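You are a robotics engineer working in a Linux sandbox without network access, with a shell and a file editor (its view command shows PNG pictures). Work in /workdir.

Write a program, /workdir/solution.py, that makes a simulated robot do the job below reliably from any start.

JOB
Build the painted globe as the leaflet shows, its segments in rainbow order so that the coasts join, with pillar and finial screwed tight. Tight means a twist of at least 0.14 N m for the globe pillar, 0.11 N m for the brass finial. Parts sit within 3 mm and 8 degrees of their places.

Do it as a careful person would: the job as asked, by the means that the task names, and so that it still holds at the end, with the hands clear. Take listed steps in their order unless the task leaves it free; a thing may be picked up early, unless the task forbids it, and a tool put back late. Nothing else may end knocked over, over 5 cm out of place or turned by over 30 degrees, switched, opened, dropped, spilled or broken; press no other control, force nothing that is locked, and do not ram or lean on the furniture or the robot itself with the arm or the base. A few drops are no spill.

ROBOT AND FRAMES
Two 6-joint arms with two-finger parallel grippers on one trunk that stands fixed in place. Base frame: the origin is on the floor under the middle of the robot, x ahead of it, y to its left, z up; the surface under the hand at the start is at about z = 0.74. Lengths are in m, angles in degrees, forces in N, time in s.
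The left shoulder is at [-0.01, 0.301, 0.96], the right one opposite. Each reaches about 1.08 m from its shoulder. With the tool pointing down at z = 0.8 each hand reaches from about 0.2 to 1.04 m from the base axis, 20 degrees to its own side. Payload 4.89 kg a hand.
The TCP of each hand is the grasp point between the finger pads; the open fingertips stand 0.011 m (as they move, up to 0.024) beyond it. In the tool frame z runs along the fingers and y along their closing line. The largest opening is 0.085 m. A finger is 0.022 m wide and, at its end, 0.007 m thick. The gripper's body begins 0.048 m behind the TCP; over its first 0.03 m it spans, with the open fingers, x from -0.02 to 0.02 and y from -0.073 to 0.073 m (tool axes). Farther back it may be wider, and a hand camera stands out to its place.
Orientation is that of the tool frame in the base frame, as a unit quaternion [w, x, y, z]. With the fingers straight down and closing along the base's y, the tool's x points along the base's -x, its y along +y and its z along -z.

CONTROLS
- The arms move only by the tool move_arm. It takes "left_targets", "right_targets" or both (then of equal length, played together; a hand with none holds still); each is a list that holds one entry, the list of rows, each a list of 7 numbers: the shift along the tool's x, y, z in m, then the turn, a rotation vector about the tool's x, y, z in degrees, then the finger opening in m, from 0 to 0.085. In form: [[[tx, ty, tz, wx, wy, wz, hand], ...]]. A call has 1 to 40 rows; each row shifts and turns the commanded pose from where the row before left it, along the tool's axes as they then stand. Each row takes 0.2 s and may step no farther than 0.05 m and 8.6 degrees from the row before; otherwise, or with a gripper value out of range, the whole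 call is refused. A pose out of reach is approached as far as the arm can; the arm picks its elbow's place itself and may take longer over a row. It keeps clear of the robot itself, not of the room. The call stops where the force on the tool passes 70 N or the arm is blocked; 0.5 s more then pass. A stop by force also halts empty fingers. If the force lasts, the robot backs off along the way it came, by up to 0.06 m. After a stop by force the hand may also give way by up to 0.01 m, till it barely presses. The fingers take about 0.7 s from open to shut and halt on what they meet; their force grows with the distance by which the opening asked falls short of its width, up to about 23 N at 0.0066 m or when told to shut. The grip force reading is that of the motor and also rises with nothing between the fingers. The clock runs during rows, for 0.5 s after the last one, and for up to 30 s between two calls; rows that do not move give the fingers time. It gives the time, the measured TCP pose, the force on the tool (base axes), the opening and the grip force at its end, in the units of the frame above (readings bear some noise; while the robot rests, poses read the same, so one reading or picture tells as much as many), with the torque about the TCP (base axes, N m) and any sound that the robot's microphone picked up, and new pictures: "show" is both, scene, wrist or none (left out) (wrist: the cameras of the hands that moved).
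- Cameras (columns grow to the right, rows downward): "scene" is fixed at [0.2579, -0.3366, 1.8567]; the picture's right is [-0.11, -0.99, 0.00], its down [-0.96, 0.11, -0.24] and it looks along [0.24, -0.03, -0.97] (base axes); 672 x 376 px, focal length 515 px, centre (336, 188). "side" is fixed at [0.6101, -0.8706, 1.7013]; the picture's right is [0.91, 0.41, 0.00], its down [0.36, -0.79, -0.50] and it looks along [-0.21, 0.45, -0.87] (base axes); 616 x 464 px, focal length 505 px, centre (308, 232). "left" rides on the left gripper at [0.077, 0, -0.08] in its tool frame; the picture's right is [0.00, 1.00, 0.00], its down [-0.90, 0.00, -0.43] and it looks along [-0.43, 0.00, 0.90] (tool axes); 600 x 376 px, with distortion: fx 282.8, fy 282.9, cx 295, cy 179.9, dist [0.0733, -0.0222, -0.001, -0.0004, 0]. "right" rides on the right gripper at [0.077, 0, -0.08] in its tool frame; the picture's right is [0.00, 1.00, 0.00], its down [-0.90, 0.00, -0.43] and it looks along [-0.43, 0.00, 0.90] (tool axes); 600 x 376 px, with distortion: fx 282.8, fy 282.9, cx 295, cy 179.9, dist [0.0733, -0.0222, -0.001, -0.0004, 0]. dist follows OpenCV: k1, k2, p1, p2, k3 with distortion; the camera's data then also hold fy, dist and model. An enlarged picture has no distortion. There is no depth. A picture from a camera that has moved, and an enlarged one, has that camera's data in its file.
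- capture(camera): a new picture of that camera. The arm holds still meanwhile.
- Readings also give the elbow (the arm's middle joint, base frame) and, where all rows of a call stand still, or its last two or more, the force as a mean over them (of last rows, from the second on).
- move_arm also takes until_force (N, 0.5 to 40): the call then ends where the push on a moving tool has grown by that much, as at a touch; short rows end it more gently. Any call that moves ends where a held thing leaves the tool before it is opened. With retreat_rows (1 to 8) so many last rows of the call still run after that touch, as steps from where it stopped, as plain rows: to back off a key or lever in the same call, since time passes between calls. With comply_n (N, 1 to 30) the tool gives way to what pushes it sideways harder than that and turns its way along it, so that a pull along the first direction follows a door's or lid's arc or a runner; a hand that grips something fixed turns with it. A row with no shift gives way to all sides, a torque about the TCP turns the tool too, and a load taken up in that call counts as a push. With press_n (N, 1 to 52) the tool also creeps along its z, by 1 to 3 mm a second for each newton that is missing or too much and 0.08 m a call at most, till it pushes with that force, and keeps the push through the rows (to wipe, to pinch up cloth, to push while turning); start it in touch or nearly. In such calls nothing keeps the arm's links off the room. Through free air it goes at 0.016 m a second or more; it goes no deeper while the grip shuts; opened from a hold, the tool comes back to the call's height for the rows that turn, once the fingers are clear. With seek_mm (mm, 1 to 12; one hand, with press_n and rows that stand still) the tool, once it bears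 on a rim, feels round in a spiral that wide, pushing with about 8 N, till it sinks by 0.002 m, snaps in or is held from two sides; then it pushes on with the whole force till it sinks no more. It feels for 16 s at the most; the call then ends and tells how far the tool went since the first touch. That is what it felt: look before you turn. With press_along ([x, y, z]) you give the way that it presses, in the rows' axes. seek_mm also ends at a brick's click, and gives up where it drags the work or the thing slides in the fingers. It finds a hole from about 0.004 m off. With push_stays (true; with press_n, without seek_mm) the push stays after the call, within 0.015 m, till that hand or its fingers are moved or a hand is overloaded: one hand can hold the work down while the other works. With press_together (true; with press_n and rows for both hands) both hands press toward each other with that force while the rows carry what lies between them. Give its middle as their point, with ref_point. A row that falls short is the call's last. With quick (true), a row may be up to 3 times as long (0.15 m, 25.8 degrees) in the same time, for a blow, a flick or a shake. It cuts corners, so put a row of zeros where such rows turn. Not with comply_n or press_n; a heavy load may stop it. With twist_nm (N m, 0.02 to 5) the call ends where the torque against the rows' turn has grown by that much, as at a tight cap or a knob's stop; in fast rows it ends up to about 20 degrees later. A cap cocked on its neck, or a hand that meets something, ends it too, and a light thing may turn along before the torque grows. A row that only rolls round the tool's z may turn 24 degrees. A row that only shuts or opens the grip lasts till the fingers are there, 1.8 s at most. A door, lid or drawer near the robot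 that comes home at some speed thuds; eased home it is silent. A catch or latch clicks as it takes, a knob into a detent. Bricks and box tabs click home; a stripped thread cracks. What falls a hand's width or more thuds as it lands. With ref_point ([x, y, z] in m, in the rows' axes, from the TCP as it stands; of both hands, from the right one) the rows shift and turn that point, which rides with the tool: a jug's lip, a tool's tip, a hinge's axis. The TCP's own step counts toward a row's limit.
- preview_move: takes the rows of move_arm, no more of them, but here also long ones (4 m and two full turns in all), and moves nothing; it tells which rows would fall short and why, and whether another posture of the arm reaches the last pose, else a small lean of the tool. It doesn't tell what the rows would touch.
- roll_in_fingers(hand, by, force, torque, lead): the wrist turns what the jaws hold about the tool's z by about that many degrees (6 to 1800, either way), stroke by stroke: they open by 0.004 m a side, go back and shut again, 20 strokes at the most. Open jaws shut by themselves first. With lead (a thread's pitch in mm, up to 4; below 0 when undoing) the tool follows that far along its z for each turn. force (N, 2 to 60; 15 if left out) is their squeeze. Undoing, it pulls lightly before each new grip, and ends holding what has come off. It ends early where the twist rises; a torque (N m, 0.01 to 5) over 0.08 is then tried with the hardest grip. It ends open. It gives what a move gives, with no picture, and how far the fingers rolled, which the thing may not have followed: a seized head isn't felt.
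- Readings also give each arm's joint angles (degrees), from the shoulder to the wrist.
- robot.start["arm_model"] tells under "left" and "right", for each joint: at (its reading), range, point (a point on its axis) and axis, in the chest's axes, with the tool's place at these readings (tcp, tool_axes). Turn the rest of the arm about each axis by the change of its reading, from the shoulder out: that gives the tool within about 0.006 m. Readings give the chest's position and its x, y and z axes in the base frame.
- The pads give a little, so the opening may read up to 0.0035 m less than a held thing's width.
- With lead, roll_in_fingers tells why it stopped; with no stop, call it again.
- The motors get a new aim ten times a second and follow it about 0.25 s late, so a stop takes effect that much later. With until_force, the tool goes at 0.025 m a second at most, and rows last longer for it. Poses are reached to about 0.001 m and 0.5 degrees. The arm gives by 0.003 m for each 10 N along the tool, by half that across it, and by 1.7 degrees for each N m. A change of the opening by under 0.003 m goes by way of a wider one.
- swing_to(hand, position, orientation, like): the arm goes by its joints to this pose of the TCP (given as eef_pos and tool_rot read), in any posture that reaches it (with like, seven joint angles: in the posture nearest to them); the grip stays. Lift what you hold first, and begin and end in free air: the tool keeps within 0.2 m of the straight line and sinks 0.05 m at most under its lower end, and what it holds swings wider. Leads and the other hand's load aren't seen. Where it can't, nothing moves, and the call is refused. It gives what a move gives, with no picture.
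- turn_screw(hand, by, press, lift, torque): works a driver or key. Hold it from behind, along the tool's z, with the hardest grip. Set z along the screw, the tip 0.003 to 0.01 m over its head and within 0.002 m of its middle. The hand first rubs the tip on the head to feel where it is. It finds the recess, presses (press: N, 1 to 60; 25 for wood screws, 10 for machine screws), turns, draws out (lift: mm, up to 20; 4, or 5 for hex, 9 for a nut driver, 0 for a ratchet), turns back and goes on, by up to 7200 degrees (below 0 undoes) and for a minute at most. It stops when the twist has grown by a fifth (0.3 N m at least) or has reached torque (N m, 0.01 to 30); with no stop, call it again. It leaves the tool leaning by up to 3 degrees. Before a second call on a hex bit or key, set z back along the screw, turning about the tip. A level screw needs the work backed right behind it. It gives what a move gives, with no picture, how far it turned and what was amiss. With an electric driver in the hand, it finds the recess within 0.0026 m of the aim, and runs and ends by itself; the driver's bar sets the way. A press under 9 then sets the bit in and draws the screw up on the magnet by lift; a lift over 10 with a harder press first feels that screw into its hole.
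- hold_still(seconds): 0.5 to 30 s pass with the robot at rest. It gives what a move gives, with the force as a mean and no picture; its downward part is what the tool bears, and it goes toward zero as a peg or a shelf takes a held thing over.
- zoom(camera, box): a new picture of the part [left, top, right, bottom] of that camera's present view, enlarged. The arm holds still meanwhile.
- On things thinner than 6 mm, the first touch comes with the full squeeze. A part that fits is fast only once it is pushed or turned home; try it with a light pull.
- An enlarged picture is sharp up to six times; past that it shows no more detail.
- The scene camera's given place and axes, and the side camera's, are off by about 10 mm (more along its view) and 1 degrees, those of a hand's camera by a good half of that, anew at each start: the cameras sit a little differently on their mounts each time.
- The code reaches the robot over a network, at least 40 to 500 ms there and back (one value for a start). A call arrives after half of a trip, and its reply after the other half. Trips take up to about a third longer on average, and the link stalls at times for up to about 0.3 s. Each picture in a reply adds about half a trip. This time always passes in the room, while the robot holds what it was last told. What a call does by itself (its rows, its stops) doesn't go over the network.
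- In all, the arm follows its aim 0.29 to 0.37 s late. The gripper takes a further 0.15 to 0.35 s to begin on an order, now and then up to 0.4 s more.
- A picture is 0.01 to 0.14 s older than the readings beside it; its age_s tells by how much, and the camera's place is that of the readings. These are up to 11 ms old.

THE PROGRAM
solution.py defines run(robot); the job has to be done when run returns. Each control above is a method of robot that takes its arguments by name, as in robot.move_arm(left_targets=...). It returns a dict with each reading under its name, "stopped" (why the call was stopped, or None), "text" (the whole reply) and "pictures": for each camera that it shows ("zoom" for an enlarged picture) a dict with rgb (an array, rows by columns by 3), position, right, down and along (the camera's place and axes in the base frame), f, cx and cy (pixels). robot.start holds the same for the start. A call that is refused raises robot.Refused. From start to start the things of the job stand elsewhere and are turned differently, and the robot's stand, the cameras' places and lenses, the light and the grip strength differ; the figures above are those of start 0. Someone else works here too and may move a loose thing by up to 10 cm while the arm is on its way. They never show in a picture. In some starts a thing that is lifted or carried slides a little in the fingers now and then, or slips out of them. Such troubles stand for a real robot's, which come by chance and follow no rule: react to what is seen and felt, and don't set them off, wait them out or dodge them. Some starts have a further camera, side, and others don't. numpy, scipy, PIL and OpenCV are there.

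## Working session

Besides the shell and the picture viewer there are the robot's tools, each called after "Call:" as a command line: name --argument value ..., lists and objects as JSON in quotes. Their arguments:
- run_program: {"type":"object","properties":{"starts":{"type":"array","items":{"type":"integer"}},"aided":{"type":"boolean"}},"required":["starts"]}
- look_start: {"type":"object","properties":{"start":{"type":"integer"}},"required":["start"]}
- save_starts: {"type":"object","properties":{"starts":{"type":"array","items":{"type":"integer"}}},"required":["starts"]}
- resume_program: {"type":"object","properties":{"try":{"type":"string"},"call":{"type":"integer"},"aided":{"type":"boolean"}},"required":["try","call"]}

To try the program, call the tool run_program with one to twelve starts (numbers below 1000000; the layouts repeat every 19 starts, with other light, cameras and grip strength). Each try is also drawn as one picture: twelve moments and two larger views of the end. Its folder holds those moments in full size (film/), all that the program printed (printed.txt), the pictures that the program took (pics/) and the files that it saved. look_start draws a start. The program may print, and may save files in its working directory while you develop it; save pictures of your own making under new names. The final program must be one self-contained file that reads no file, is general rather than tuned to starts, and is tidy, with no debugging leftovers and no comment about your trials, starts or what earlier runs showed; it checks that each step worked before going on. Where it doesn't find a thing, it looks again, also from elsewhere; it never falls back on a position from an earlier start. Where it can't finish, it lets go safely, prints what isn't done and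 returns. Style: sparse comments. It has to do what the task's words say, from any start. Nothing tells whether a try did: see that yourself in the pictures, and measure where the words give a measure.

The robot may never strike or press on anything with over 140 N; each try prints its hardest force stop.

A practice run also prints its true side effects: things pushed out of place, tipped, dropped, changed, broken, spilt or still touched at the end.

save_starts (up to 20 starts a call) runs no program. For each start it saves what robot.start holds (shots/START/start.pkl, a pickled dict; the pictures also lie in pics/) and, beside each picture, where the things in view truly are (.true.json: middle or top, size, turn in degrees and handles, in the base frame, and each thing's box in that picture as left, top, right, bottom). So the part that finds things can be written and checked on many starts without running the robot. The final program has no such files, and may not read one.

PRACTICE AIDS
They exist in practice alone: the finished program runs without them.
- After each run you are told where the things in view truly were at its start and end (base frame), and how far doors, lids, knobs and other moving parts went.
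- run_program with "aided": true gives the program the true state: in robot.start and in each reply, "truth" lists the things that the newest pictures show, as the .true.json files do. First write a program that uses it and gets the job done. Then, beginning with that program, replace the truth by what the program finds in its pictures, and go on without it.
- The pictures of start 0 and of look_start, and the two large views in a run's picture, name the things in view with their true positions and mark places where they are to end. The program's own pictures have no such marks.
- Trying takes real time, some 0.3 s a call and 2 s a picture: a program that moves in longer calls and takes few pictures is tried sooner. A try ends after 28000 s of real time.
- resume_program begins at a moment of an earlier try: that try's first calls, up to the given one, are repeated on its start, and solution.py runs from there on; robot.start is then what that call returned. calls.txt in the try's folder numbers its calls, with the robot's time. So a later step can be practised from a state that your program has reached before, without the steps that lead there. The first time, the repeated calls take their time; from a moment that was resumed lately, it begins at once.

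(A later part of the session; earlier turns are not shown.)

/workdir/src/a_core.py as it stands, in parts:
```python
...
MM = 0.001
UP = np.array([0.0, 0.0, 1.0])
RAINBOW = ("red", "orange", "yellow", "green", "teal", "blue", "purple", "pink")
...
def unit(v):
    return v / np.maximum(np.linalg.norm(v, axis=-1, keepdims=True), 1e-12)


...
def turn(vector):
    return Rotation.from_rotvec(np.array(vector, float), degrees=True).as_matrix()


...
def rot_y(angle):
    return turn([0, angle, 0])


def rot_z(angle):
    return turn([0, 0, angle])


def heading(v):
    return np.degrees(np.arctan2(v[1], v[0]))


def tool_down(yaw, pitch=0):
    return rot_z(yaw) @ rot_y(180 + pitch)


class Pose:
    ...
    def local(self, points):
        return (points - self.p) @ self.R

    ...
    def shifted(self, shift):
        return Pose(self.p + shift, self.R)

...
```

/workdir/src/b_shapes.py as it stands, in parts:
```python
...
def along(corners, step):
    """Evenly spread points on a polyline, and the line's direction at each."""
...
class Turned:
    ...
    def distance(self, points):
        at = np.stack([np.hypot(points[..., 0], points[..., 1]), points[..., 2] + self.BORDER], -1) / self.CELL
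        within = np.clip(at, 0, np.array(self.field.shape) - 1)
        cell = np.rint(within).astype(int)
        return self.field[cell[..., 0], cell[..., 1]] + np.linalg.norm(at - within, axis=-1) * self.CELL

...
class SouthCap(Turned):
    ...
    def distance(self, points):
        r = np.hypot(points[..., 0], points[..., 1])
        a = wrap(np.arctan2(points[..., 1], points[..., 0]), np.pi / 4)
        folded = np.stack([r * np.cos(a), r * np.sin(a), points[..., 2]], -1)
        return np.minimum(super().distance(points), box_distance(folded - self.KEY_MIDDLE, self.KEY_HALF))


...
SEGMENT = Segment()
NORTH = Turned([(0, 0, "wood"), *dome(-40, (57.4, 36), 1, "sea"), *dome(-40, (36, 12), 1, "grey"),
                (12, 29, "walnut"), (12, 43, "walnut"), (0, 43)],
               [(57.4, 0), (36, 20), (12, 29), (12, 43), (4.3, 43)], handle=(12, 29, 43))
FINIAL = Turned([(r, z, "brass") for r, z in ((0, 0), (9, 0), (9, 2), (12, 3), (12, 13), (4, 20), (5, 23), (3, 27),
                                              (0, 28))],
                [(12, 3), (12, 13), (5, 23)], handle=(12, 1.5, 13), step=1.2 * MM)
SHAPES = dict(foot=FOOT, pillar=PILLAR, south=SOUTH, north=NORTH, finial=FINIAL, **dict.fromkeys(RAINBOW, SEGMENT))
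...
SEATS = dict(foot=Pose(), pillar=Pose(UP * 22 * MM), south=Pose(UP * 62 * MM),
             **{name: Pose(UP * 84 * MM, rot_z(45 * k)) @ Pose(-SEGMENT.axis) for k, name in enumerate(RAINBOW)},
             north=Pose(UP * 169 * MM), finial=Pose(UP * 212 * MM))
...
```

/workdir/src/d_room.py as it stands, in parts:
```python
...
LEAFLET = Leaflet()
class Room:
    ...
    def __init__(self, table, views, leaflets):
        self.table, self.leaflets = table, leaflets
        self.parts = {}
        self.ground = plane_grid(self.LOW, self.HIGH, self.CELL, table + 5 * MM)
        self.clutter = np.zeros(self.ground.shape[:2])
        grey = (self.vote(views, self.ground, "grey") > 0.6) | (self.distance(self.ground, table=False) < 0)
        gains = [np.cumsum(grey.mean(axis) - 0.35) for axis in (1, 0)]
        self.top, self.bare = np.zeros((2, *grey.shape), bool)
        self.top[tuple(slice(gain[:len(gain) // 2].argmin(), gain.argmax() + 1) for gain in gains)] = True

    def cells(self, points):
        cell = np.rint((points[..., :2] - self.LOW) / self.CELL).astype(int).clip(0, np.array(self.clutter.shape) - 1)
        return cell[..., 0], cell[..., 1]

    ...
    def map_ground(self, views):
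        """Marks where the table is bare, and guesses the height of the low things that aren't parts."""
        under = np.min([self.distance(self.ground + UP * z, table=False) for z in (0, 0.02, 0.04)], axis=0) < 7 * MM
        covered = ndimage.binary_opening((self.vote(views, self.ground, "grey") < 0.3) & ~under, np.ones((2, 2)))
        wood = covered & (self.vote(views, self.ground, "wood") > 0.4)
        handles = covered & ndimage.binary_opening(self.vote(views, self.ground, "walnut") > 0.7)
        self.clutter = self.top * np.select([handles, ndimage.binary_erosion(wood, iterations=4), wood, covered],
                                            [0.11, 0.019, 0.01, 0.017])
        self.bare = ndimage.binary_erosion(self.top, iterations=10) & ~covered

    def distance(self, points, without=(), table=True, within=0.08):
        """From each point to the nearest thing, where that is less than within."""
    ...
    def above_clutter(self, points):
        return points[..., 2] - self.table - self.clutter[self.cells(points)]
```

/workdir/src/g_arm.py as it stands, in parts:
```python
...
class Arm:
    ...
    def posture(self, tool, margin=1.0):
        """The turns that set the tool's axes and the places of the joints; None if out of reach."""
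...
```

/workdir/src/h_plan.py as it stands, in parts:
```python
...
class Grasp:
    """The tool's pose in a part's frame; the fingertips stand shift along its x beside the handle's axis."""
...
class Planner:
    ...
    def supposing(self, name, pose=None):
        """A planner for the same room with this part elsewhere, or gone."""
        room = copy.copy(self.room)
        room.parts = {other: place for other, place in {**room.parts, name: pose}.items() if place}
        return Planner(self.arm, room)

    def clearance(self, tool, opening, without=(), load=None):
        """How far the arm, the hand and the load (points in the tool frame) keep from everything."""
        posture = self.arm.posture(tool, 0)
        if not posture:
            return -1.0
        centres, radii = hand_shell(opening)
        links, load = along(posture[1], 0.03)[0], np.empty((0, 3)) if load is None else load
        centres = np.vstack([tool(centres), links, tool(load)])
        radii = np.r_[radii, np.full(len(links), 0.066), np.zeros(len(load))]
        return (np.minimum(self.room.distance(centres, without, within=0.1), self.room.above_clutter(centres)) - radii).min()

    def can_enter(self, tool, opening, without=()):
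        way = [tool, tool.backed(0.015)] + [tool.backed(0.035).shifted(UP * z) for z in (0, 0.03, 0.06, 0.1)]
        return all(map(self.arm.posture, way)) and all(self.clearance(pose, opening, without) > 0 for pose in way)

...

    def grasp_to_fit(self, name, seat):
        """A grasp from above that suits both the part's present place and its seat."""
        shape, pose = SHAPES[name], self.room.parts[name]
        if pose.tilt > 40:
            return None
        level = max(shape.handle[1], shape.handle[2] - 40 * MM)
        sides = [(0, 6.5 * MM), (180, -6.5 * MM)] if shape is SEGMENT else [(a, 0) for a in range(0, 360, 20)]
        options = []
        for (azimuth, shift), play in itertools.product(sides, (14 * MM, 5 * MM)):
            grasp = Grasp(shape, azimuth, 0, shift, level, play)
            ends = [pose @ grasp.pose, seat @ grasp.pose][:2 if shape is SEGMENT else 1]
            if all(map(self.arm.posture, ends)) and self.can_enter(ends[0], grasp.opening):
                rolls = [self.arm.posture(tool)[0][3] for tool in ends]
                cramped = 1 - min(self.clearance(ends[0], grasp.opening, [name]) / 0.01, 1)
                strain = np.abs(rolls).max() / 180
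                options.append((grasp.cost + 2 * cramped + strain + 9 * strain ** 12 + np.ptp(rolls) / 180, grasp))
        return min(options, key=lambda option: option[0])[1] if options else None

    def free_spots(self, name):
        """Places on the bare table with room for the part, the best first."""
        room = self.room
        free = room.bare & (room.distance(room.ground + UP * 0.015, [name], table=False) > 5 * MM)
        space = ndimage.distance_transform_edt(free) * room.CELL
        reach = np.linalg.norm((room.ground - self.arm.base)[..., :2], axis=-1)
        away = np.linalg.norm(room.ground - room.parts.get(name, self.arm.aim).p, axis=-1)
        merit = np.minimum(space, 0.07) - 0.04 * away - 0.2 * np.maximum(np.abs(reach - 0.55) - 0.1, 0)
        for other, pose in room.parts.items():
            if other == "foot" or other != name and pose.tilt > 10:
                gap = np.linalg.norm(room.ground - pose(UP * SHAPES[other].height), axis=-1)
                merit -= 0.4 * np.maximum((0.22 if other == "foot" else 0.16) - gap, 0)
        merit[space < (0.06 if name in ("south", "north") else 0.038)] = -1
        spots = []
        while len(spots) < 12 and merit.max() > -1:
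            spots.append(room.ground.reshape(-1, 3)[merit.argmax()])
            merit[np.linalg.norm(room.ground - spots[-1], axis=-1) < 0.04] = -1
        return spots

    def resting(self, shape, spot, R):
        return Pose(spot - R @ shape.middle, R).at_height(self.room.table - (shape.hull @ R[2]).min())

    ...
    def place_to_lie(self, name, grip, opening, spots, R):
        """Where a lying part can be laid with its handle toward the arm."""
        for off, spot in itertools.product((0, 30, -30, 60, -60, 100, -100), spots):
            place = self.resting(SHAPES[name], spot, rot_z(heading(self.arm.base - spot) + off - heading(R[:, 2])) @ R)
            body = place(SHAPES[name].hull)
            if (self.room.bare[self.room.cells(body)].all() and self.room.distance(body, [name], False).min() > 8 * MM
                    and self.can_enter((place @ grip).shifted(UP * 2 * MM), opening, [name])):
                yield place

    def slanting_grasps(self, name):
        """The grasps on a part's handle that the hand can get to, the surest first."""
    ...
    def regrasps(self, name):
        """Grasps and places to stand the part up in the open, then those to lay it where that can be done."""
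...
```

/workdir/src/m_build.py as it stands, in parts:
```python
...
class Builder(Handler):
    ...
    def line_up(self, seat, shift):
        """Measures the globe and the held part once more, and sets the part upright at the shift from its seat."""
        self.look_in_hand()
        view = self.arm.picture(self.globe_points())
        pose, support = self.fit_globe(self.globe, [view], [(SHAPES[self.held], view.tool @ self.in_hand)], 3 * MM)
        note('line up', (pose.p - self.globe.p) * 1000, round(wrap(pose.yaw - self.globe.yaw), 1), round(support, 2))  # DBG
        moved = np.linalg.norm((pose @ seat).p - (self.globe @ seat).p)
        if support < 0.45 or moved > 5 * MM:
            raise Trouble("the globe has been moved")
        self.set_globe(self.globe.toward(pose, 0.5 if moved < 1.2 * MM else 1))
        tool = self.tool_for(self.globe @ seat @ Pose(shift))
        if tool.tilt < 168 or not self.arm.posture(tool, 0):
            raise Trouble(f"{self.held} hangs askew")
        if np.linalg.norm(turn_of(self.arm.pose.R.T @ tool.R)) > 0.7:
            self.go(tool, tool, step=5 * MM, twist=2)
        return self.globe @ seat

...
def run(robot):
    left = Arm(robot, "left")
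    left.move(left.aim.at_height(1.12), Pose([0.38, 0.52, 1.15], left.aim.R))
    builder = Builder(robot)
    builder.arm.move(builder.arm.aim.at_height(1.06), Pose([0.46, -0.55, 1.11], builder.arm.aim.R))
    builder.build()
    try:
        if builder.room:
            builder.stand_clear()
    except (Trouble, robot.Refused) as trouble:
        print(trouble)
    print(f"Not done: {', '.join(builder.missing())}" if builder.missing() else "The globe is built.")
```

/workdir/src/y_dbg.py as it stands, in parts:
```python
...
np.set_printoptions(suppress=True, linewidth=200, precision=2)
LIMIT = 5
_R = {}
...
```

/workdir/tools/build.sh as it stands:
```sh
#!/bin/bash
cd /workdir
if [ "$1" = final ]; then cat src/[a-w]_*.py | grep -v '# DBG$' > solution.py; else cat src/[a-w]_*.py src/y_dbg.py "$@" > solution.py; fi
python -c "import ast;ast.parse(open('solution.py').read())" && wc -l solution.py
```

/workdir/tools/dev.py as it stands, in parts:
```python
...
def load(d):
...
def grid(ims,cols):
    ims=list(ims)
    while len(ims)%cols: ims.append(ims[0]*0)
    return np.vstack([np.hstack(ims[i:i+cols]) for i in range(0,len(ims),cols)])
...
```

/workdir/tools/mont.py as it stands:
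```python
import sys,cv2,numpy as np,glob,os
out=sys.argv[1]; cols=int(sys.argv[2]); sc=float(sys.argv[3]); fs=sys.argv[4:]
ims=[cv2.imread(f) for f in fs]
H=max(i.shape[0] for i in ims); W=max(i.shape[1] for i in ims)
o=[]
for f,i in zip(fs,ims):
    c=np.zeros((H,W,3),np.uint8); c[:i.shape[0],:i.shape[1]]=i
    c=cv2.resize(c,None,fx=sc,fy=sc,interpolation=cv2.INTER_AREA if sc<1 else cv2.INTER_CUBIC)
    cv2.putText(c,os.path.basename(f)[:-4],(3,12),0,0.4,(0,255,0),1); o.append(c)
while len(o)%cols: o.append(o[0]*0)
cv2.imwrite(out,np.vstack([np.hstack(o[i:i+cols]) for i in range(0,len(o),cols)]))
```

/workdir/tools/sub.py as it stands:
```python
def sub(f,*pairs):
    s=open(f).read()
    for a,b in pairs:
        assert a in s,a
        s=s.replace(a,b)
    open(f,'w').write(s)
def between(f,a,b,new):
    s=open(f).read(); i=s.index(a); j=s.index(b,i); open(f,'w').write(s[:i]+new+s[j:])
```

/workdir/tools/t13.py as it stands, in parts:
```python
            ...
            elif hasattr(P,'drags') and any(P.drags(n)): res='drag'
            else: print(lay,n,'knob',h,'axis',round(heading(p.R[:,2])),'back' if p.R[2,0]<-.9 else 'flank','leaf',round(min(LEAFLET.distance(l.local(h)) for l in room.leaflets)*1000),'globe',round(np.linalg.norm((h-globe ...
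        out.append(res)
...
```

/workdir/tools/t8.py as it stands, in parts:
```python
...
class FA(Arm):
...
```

View /workdir/o.png

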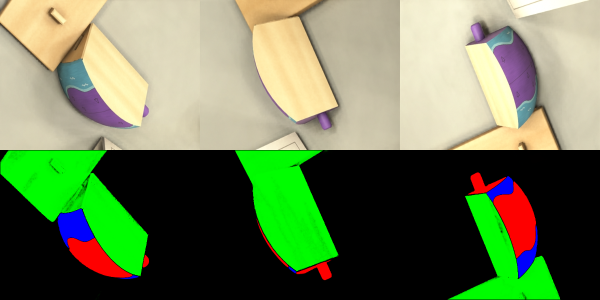

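View /workdir/runs/023_start0/film/11_1714s.png

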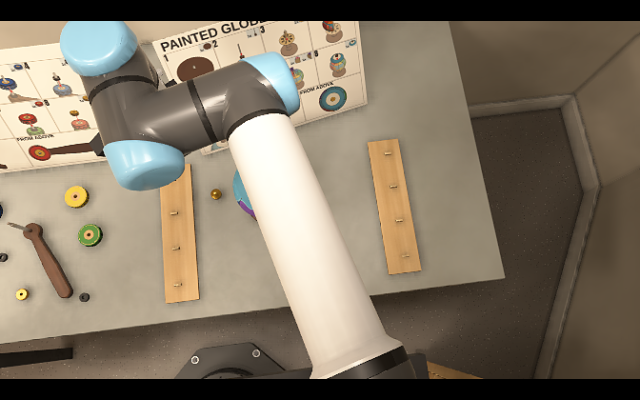

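```bash
cd /workdir; export OMP_NUM_THREADS=1 OPENBLAS_NUM_THREADS=1; sed -n 780,788p runs/023_start0/calls.txt; sed -n 224,234p runs/023_start0/log.txt | cut -c1-200; grep -l "arm was blocked" runs/*/log.txt runs/*/printed.txt; cat > t14.py <<'E'
exec(open('tools/t8.py').read().split('for d in sys')[0])
arm=FA(pickle.load(open(f'shots/0/start.pkl','rb')))
print(arm.base)
g=Pose([.543,-.27,.74])
for z in (.79,.78,.77,.767):
    t,J=arm.posture(Pose([.573,-.143,z],tool_down(0)))
    L=along(J,.005)[0]
    print(z,J[1],[round(SHAPES[n].distance((g@SEATS[n]).local(L)).min(),3) for n in ('pillar','north')], np.linalg.norm(L-g([0,0,.222]),axis=1).min())
E
python t14.py
```

```text
780 1359.7 s preview_move
781 1366.6 s move_arm
782 1366.7 s zoom
783 1370.2 s move_arm
784 1371.2 s hold_still
785 1372.4 s move_arm
786 1376.2 s move_arm
787 1380.1 s move_arm
788 1380.2 s zoom
[749 1311s] line up [-0.97  0.25  0.  ] 0.0 0.96
[759 1328s] sink -0.3 [ 0.41  0.02 -1.1 ] [-0.25 -0.23  1.51] [0.39 0.73]
[770 1345s] globe [ 0.42 -0.06  0.  ] 0.1 0.71 [ 542.51 -272.17  739.58] -125.2
[770 1345s] inspect north [ 0.17 -0.15 -0.17] [ 0.07 -0.   -0.  ] 0.91
      vs truth [ 0.3 -1.2 -1.1] yaw -0.0 tilt 0.1 0 [0.909, 0.952]
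[779 1359s] locate finial 3 0.72 [ 572.66 -144.76  740.04] 0.3
      vs truth [-0.4 -1.7  0. ] yaw 0.0 tilt 0.3 0 [0.74, 0.768]
[782 1367s] hover finial [0.21 0.75 0.01] 1.0 lean 0 contact 0.0075 0.038
[783 1370s] STOP stopped in row 10 (right hand): the arm was blocked (forearm on something outside); the commanded po [-0.2  0.4 -0.4] [ 0.57 -0.14  0.79]
Looking again: the fingers met something at finial
[822 1426s] leaflet 1131 7 0.78 [ 813.23 -305.61] 11.4
runs/023_start0/log.txt
runs/013_start41/printed.txt
runs/013_start42/printed.txt
runs/013_start45/printed.txt
runs/013_start47/printed.txt
runs/013_start48/printed.txt
runs/013_start54/printed.txt
runs/013_start57/printed.txt
[ 0.06 -0.42  0.96]
0.79 [ 0.51 -0.3   1.03] [np.float64(0.09), np.float64(0.101)] 0.07969922940284635
0.78 [ 0.51 -0.3   1.02] [np.float64(0.08), np.float64(0.091)] 0.0710771916117085
0.77 [ 0.51 -0.3   1.01] [np.float64(0.07), np.float64(0.081)] 0.06286467344548545
0.767 [ 0.51 -0.3   1.01] [np.float64(0.067), np.float64(0.078)] 0.06050592671307095
```

```bash
cd /workdir; export OMP_NUM_THREADS=1 OPENBLAS_NUM_THREADS=1; python - <<'E'
exec(open('tools/sub.py').read())
sub('src/h_plan.py',
('''        return (np.minimum(self.room.distance(centres, without, within=0.1), self.room.above_clutter(centres)) - radii).min()
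''','''        gaps = np.minimum(self.room.distance(centres, without, within=0.1), self.room.above_clutter(centres)) - radii
        wrist_housing = self.room.distance(along(posture[1][1:3], 0.03)[0], without, table=False, within=0.12) - 0.092
        return min(gaps.min(), wrist_housing.min())
'''),
('''        for other, pose in room.parts.items():
            if other == "foot" or''','''        # Should a part fall there, it must neither hit other things nor leave the table.
        risky = ~room.top | ndimage.binary_opening(room.strangers, np.ones((3, 3)))
        merit -= 0.3 * np.maximum(0.18 - ndimage.distance_transform_edt(~risky) * room.CELL, 0)
        for other, pose in room.parts.items():
            if other == "foot" or'''))
sub('src/d_room.py',
("self.top, self.bare = np.zeros((2, *grey.shape), bool)","self.top, self.bare, self.strangers = np.zeros((3, *grey.shape), bool)"),
("        self.bare = ndimage.binary_erosion(self.top, iterations=10) & ~covered\n","        self.bare = ndimage.binary_erosion(self.top, iterations=10) & ~covered\n        self.strangers = covered & ~wood\n"))
E
cat > t14.py <<'E'
exec(open('tools/t8.py').read().split('for d in sys')[0])
ims=[]
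for n in (39,41,42,43,45,46,47,48,50,54,55,57):
    d=f'runs/013_start{n}'; lay=n%19
    S,C,T,m,pts=load(d); room=Room(.74,S,[Pose(*v) for v in pickle.load(open(d+'/leaf.pkl','rb'))])
    room.parts={n:Pose(*v) for n,v in pickle.load(open(d+'/parts.pkl','rb')).items()}; room.map_ground(S)
    arm=FA(pickle.load(open(f'shots/{lay}/start.pkl','rb'))); P=Planner(arm,room)
    pickle.dump(room.__dict__|{'parts':{k:(v.p,v.R) for k,v in room.parts.items()},'leaflets':[(v.p,v.R) for v in room.leaflets]},open(d+'/room.pkl','wb'))
    g=Pose(room.parts['foot'].p,rot_z(225))
    for k in ('pillar','south'): room.parts[k]=g@SEATS[k]
    im=np.zeros((*room.top.shape,3),np.uint8); im[room.top]=90; im[room.clutter>0]=(80,150,190); im[room.strangers]=(255,0,0); im[ndimage.binary_opening(room.strangers,np.ones((3,3)))]=(0,0,255)
    im[room.distance(room.ground+UP*.01,table=False)<0]=255
    for i,s in enumerate(P.free_spots('red')[:4]): cv2.circle(im,tuple(map(int,room.cells(s)[::-1])),5-i,(0,255,0),-1)
    ims.append(im[::-1,::-1])
cv2.imwrite('o.png',grid(ims,4))
E
python t14.py
```

```text
(no output)
```

View /workdir/o.png

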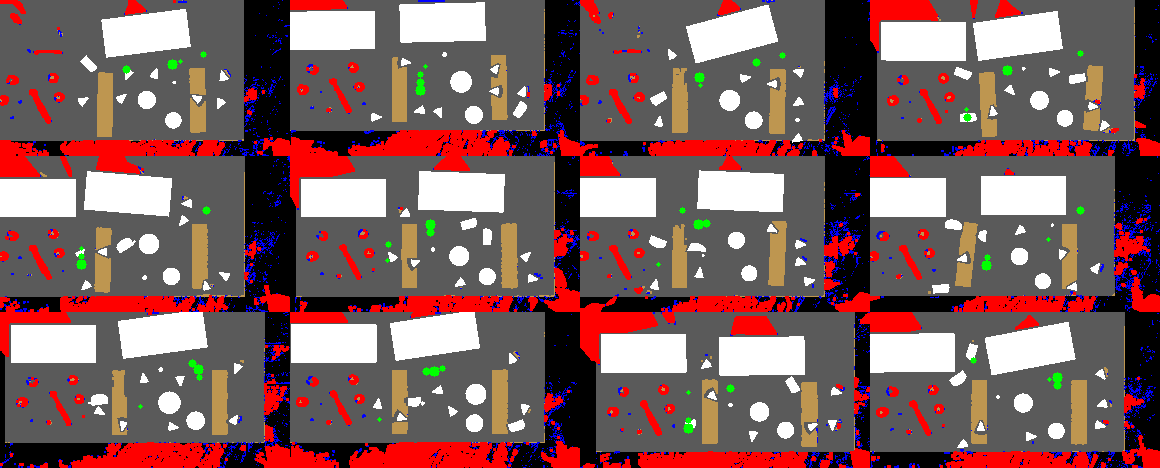

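```bash
cd /workdir; export OMP_NUM_THREADS=1 OPENBLAS_NUM_THREADS=1; python - <<'E'
exec(open('tools/sub.py').read())
sub('src/h_plan.py',
('''        risky = ~room.top | ndimage.binary_opening(room.strangers, np.ones((3, 3)))
        merit -= 0.3 * np.maximum(0.18 - ndimage.distance_transform_edt(~risky) * room.CELL, 0)
''','''        for safe, wanted in ((room.top, 0.13), (~room.strangers, 0.22)):
            merit -= 0.4 * np.maximum(wanted - ndimage.distance_transform_edt(safe) * room.CELL, 0)
'''),
('''        """Where a lying part can be laid with its handle toward the arm."""
''','''        """Where a lying part can be laid with its handle toward the arm."""
        if name in RAINBOW:
            R = turn(unit(np.cross(UP, R[:, 2])) * (90 - Pose(R=R).tilt)) @ R
'''))
sub('src/d_room.py',("self.strangers = covered & ~wood\n","self.strangers = ndimage.binary_opening(covered & self.top & ~wood, np.ones((3, 3)))\n"))
E
cat > tools/t15.py <<'E'
# Monte Carlo of the round parts, moved or dropped
exec(open('tools/t8.py').read().split('for d in sys')[0])
def getroom(n):
    d=f'runs/013_start{n}'
    S,C,T,m,pts=load(d); room=Room(.74,S,[Pose(*v) for v in pickle.load(open(d+'/leaf.pkl','rb'))])
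    room.parts={n:Pose(*v) for n,v in pickle.load(open(d+'/parts.pkl','rb')).items()}; room.map_ground(S)
    return room,FA(pickle.load(open(f'shots/{n%19}/start.pkl','rb')))
rng=np.random.default_rng(int(sys.argv[1])); import collections; out=collections.defaultdict(collections.Counter)
cases=eval(sys.argv[3])
for d in map(int,sys.argv[4:]):
    room,arm=getroom(d); P0=dict(room.parts); P=Planner(arm,room); globe=Pose(P0['foot'].p,rot_z(225)); names=list(SEATS)
    for n,tilt in cases:
      for k in range(int(sys.argv[2])):
        room.parts={o:(globe@SEATS[o] if names.index(o)<names.index(n) else P0[o]) for o in names if o!=n}
        while 1:
            u=0 if rng.random()<.6 else rng.random(); c=P0[n].p+u*(globe.p-P0[n].p)+rng.normal(size=3)*.05
            R=rot_z(rng.uniform(0,360))@rot_y(tilt); p=P.resting(SHAPES[n],c,R); b=p(SHAPES[n].hull)
            if room.above_clutter(b).min()<0: p=p.shifted(UP*.01)
            if room.top[room.cells(b)].all() and room.distance(b,table=False).min()>0 and room.above_clutter(b).min()>-.002: break
        room.parts[n]=p; t0=time.time()
        if P.grasp_to_fit(n,globe@SEATS[n]): res='direct'
        else:
          r=next(P.regrasps(n),None)
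          res='stand' if r and r[1].tilt<5 else 'lay' if r else 'none'
          if not r:
            h=p(UP*SHAPES[n].height)
            if any(any(P.supposing(o).regrasps(n)) for o in names[names.index(n)+1:] if SHAPES[o].distance(room.parts[o].local(h))<.15): res='unblock'
            else: print(d%19,n,tilt,'top',h,'axis',round(heading(p.R[:,2])),'leaf',round(min(LEAFLET.distance(l.local(h)) for l in room.leaflets)*1000),'globe',round(np.linalg.norm((h-globe.p)[:2])*1000),round(heading(h-globe.p)),'clut',room.clutter[room.cells(h)],'grasps',len(list(P.slanting_grasps(n))),f'{time.time()-t0:.0f}s',flush=True)
        out[n,tilt][res]+=1
for k in out: print(k,dict(out[k]))
E
(python tools/t8.py runs/013_start{39,41,42,43,45,46,47,48,50,54,55,57} > /tmp/t8.txt 2>&1 &) ; timeout 550 python tools/t15.py 1 4 "[('finial',0),('finial',90),('north',0),('south',0),('south',118),('pillar',0),('pillar',95)]" 39 42 45 47 50 55; cut -c1-130 /tmp/t8.txt
```

```text
1 south 118 top [ 0.33 -0.21  0.75] axis 164 leaf 351 globe 173 172 clut 0.0 grasps 13 38s
1 south 118 top [ 0.41 -0.15  0.75] axis 72 leaf 272 globe 120 137 clut 0.0 grasps 19 37s
1 south 118 top [ 0.35 -0.22  0.75] axis 103 leaf 331 globe 148 174 clut 0.0 grasps 20 38s
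1 south 118 top [ 0.33 -0.17  0.75] axis 134 leaf 345 globe 181 159 clut 0.0 grasps 20 39s
4 south 118 top [ 0.41 -0.09  0.75] axis 121 leaf 244 globe 185 119 clut 0.0 grasps 24 19s
4 south 118 top [ 0.4  -0.13  0.75] axis 13 leaf 250 globe 155 128 clut 0.0 grasps 21 19s
4 south 118 top [ 0.42 -0.15  0.75] axis -28 leaf 234 globe 123 126 clut 0.0 grasps 18 20s
4 south 118 top [ 0.39 -0.19  0.75] axis -67 leaf 275 globe 125 152 clut 0.0 grasps 22 39s
7 south 118 top [ 0.31 -0.14  0.75] axis 170 leaf 350 globe 271 156 clut 0.0 grasps 12 46s
7 south 118 top [ 0.43 -0.25  0.75] axis 0 leaf 238 globe 129 -176 clut 0.0 grasps 13 94s
7 south 118 top [ 0.48 -0.22  0.75] axis -89 leaf 200 globe 88 159 clut 0.0 grasps 18 95s
runs/013_start39 1 [ 0.5  -0.24  0.74]
   pillar 3 0.1s 0.2s open 0.022 route True collar 1 3 0.7s
   purple 3 0.0s 0.0s REGRASP tilt 91 lean -80 contact 0.01 tool 25 place [ 0.72 -0.36  0.78] 90 0.6s
runs/013_start41 3 [ 0.59 -0.36  0.74]
   pillar 3 0.1s 0.2s open 0.022 route True collar 0 3 0.7s
   yellow 3 0.1s 0.0s REGRASP tilt 83 NONE 1.3s
   finial 3 0.1s 0.1s REGRASP tilt 0 lean 10 contact 0.007 tool 10 place [ 0.66 -0.15  0.74] 0 0.3s
runs/013_start42 4 [ 0.5  -0.25  0.74]
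   pillar 3 0.1s 0.2s open 0.022 route True collar 4 10 0.9s
   red 3 0.1s 0.0s REGRASP tilt 83 lean -50 contact 0.009000000000000001 tool 33 place [ 0.6  -0.1   0.74] 0 0.1s
   yellow 3 0.0s 0.0s REGRASP tilt 0 lean 0 contact 0.011 tool 0 place [ 0.68 -0.38  0.74] 0 0.1s
runs/013_start43 5 [ 0.5  -0.35  0.74]
   pillar 3 0.1s 0.2s open 0.022 route True collar 1 5 0.7s
   red 3 0.1s 0.0s REGRASP tilt 92 lean 60 contact 0.0095 tool 32 place [ 0.65 -0.18  0.74] 0 0.1s
   teal 3 0.1s 0.0s REGRASP tilt 83 lean -60 contact 0.0095 tool 31 place [ 0.68 -0.52  0.74] 0 0.2s
   purple 3 0.1s 0.0s REGRASP tilt 92 lean -60 contact 0.0095 tool 38 place [ 0.63 -0.19  0.74] 0 0.1s
   finial 3 0.1s 0.1s REGRASP tilt 0 lean -10 contact 0.007 tool 10 place [ 0.64 -0.19  0.74] 0 0.3s
runs/013_start45 7 [ 0.56 -0.25  0.74]
   pillar 3 0.1s 0.2s open 0.022 route True collar 1 4 0.8s
   purple 3 0.1s 0.0s REGRASP tilt 90 NONE 2.6s
runs/013_start46 8 [ 0.5  -0.35  0.74]
   pillar 3 0.1s 0.2s open 0.022 route True collar 2 4 0.8s
   orange 3 0.1s 0.0s REGRASP tilt 93 lean -60 contact 0.0095 tool 33 place [ 0.63 -0.7   0.74] 0 0.1s
   yellow 3 0.1s 0.0s REGRASP tilt 92 lean -60 contact 0.0095 tool 39 place [ 0.64 -0.49  0.74] 0 0.1s
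   finial 3 0.1s 0.1s REGRASP tilt 1 lean 20 contact 0.006500000000000001 tool 20 place [ 0.65 -0.49  0.74] 0 0.5s
runs/013_start47 9 [ 0.58 -0.29  0.74]
   pillar 3 0.1s 0.2s open 0.022 route True collar 3 7 0.8s
   red 3 0.1s 0.0s REGRASP tilt 89 lean 70 contact 0.006500000000000001 tool 19 place [ 0.66 -0.09  0.74] 0 0.2s
   purple 3 0.1s 0.0s REGRASP tilt 80 lean 30 contact 0.0095 tool 50 place [ 0.41 -0.1   0.74] 0 0.1s
runs/013_start48 10 [ 0.5  -0.25  0.74]
   pillar 3 0.1s 0.2s open 0.022 route True collar 1 5 0.9s
   green 3 0.1s 0.0s REGRASP tilt 58 lean -40 contact 0.0085 tool 19 place [ 0.64 -0.1   0.74] 0 0.4s
   blue 3 0.1s 0.0s REGRASP tilt 92 lean -60 contact 0.0095 tool 38 place [ 0.42 -0.09  0.74] 0 0.1s
   purple 3 0.1s 0.0s REGRASP tilt 89 lean 80 contact 0.01 tool 9 place [ 0.47 -0.06  0.75] 90 0.8s
runs/013_start50 12 [ 0.55 -0.35  0.74]
   pillar 3 0.1s 0.2s open 0.022 route True collar 0 1 0.8s
   green 3 0.1s 0.0s REGRASP tilt 90 lean -70 contact 0.0095 tool 20 place [ 0.47 -0.19  0.74] 0 0.2s
   finial 3 0.1s 0.1s REGRASP tilt 0 lean -10 contact 0.007 tool 10 place [ 0.71 -0.49  0.74] 0 0.3s
runs/013_start54 16 [ 0.59 -0.43  0.74]
   pillar 3 0.1s 0.2s open 0.022 route True collar 3 6 0.7s
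   yellow 3 0.1s 0.0s REGRASP tilt 84 lean 50 contact 0.009000000000000001 tool 34 place [ 0.62 -0.67  0.74] 0 0.1s
   green 3 0.1s 0.0s REGRASP tilt 66 lean 20 contact 0.01 tool 48 place [ 0.7  -0.22  0.74] 0 0.1s
   finial 3 0.1s 0.0s REGRASP tilt 128 NONE 12.5s
runs/013_start55 17 [ 0.5  -0.4   0.74]
   pillar 3 0.1s 0.2s open 0.022 route True collar 5 8 0.8s
   orange 3 0.1s 0.0s REGRASP tilt 92 lean 110 contact 0.007 tool 21 place [ 0.66 -0.55  0.78] 90 1.3s
   finial 3 0.1s 0.1s REGRASP tilt 1 lean 20 contact 0.006500000000000001 tool 19 place [ 0.61 -0.26  0.74] 0 0.4s
runs/013_start57 0 [ 0.54 -0.27  0.74]
   pillar 3 0.1s 0.2s open 0.022 route True collar 8 10 0.9s
   red 3 0.0s 0.0s REGRASP tilt 93 NONE 0.6s
   green 3 0.0s 0.0s REGRASP tilt 91 lean -70 contact 0.006500000000000001 tool 21 place [ 0.64 -0.45  0.74] 0 0.3s
   finial 3 0.1s 0.1s REGRASP tilt 1 lean 20 contact 0.006500000000000001 tool 21 place [ 0.67 -0.44  0.74] 0 0.5s
```

```bash
cd /workdir; grep -h "Looking again" runs/01[4-9]*/log.txt runs/02*/log.txt 2>/dev/null | sort | uniq -c | sort -rn | head -40; grep -B1 -A14 -E "(south|north|pillar|finial) slipped" runs/02*/log.txt | grep -E "slipped|\] +(south|north|pillar|finial) |STOP" | cut -c1-200
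```

```text
      7 Looking again: south does not go into its place
      6 Looking again: pillar has been moved
      5 Looking again: the arm fell short
      4 Looking again: the fingers met something at finial
      3 Looking again: the pillar does not get tight
      3 Looking again: pillar is not where it was
      3 Looking again: blue slipped out of the fingers
      2 Looking again: the fingers met something at pillar
      2 Looking again: purple is not where it was
      2 Looking again: green has been moved
      1 Looking again: yellow is not where it was
      1 Looking again: yellow has been moved
      1 Looking again: there is no way to south
      1 Looking again: the foot's stud is not where it was seen
      1 Looking again: the fingers met something at pink
      1 Looking again: teal slipped out of the fingers
      1 Looking again: teal has been moved
      1 Looking again: teal does not go into its place
      1 Looking again: stopped in row 2 (right hand): the held thing left the tool; the commanded pose is now the measured one
      1 Looking again: red slipped out of the fingers
      1 Looking again: purple slipped out of the fingers
      1 Looking again: purple does not sit in its place
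      1 Looking again: purple cannot be taken where it lies
      1 Looking again: orange was not found
      1 Looking again: orange slipped out of the fingers
      1 Looking again: north slipped out of the fingers
      1 Looking again: green slipped out of the fingers
      1 Looking again: green cannot be taken where it lies
runs/022_start14/log.txt:Looking again: north slipped out of the fingers
runs/022_start14/log.txt-[914 1851s] STOP stopped in row 1 (right hand): the held thing left the tool; the commanded pose is now the measured  [-0.3  0.  -0.1] [ 0.44 -0.46  0.81]
```

```bash
cd /workdir; export OMP_NUM_THREADS=1 OPENBLAS_NUM_THREADS=1; python - <<'E'
exec(open('tools/sub.py').read())
between('src/h_plan.py','    def grasp_to_fit(','    def free_spots(','''    def grasp_to_fit(self, name, seat):
        """A grasp from above that suits both the part's present place and its seat."""
        shape, pose = SHAPES[name], self.room.parts[name]
        if pose.tilt > 40:
            return None
        level = max(shape.handle[1], shape.handle[2] - 40 * MM)
        sides = [(0, 6.5 * MM), (180, -6.5 * MM)] if shape is SEGMENT else [(a, 0) for a in range(0, 360, 20)]
        # For the low parts the hand may lean, to keep the wrist off the finished globe.
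        for leans in ((0,), (10, -10), (20, -20)) if shape in (NORTH, FINIAL) else ((0,),):
            options = []
            for (azimuth, shift), lean, play in itertools.product(sides, leans, (14 * MM, 5 * MM)):
                grasp = Grasp(shape, azimuth, lean, shift, level, play)
                ends = [pose @ grasp.pose, seat @ grasp.pose][:2 if shape is SEGMENT else 1]
                if all(map(self.arm.posture, ends)) and self.can_enter(ends[0], grasp.opening):
                    rolls = [self.arm.posture(tool)[0][3] for tool in ends]
                    cramped = 1 - min(self.clearance(ends[0], grasp.opening, [name]) / 0.01, 1)
                    strain = np.abs(rolls).max() / 180
                    cost = grasp.cost + 2 * cramped + strain + 9 * strain ** 12 + np.ptp(rolls) / 180
                    options.append((cost, grasp))
            if options:
                return min(options, key=lambda option: option[0])[1]
        return None

''')
sub('src/m_build.py',
("        if tool.tilt < 168 or not self.arm.posture(tool, 0):","        if tool.tilt < (148 if self.held in (\"north\", \"finial\") else 168) or not self.arm.posture(tool, 0):"),
("Pose([0.38, 0.52, 1.15], left.aim.R)","Pose([0.36, 0.62, 1.15], left.aim.R)"))
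sub('src/y_dbg.py',("LIMIT = 5","LIMIT = 8"))
E
grep -n "def grasp_to_fit\|def free_spots" src/h_plan.py; tools/build.sh; python -c "import solution"; python tools/mont.py o.png 3 0.6 shots/{0,1,2,3,4,5}/pics/*side.png shots/{0,4,6}/pics/*scene.png 2>&1 | tail -1; grep -h "other arm" runs/02*/log.txt | cut -c1-330 | head -5
```

```text
91:    def grasp_to_fit(self, name, seat):
114:    def free_spots(self, name):
1824 solution.py
[470 962s] PREVIEW 17 right hand would fall short: row 16 (row 16: the arm would meet the other arm; short by 0.013 m and 1.0 degrees; no clear posture reaches the last pose from here; it does with the tool turned by [7.0, [0.6  0.15 1.05] [0.2  0.37 1.05]
[471 962s] PREVIEW 17 right hand would fall short: row 16 (row 16: the arm would meet the other arm; short by 0.013 m and 1.0 degrees; no clear posture reaches the last pose from here; it does with the tool turned by [7.0, [0.6  0.15 1.05] [0.2  0.37 1.05]
[472 962s] PREVIEW 17 right hand would fall short: row 16 (row 16: the arm would meet the other arm; short by 0.013 m and 1.0 degrees; no clear posture reaches the last pose from here; it does with the tool turned by [7.0, [0.6  0.15 1.05] [0.2  0.37 1.05]
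[473 962s] PREVIEW 17 right hand would fall short: row 16 (row 16: the arm would meet the other arm; short by 0.013 m and 1.0 degrees; no clear posture reaches the last pose from here; it does with the tool turned by [7.0, [0.6  0.15 1.05] [0.2  0.37 1.05]
[345 605s] PREVIEW 16 right hand would fall short: row 15 (row 15: the arm would meet the other arm; short by 0.005 m and 0.0 degrees; no clear posture reaches the last pose from here; it does with the tool turned by [7.0, [0.62 0.06 1.05] [0.25 0.28 1.05]
```

View /workdir/o.png

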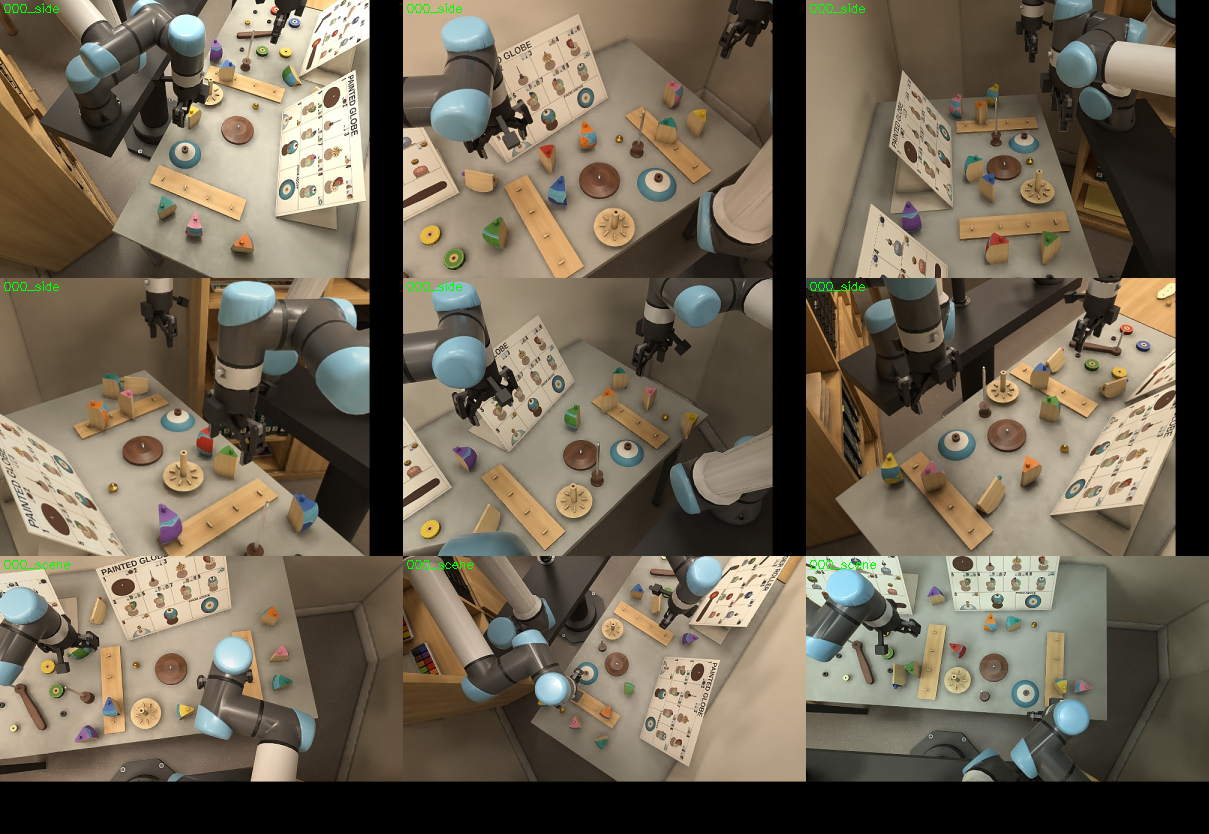

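```bash
cd /workdir; grep -h "other arm" runs/02[23]*/log.txt | sed -E 's/.*(\[[^]]*\])$/\1/' | sort | uniq -c | sort -rn | head -20
```

```text
      8 [0.16 0.32 1.05]
      4 [0.2  0.37 1.05]
      4 [0.18 0.22 1.05]
      4 [0.17 0.13 1.05]
      4 [0.11 0.23 1.05]
      4 [0.1  0.22 1.05]
      4 [0.1  0.1  1.05]
      4 [0.1  0.09 1.05]
      3 [0.17 0.14 1.05]
      2 [0.25 0.28 1.05]
      1 [0.47 0.13 0.87]
      1 [0.47 0.11 0.87]
      1 [0.46 0.12 0.88]
      1 [0.46 0.12 0.87]
      1 [0.46 0.1  0.87]
      1 [0.45 0.14 0.88]
      1 [0.41 0.07 0.87]
      1 [0.4  0.09 0.87]
      1 [0.39 0.18 0.88]
      1 [0.39 0.07 0.88]
```

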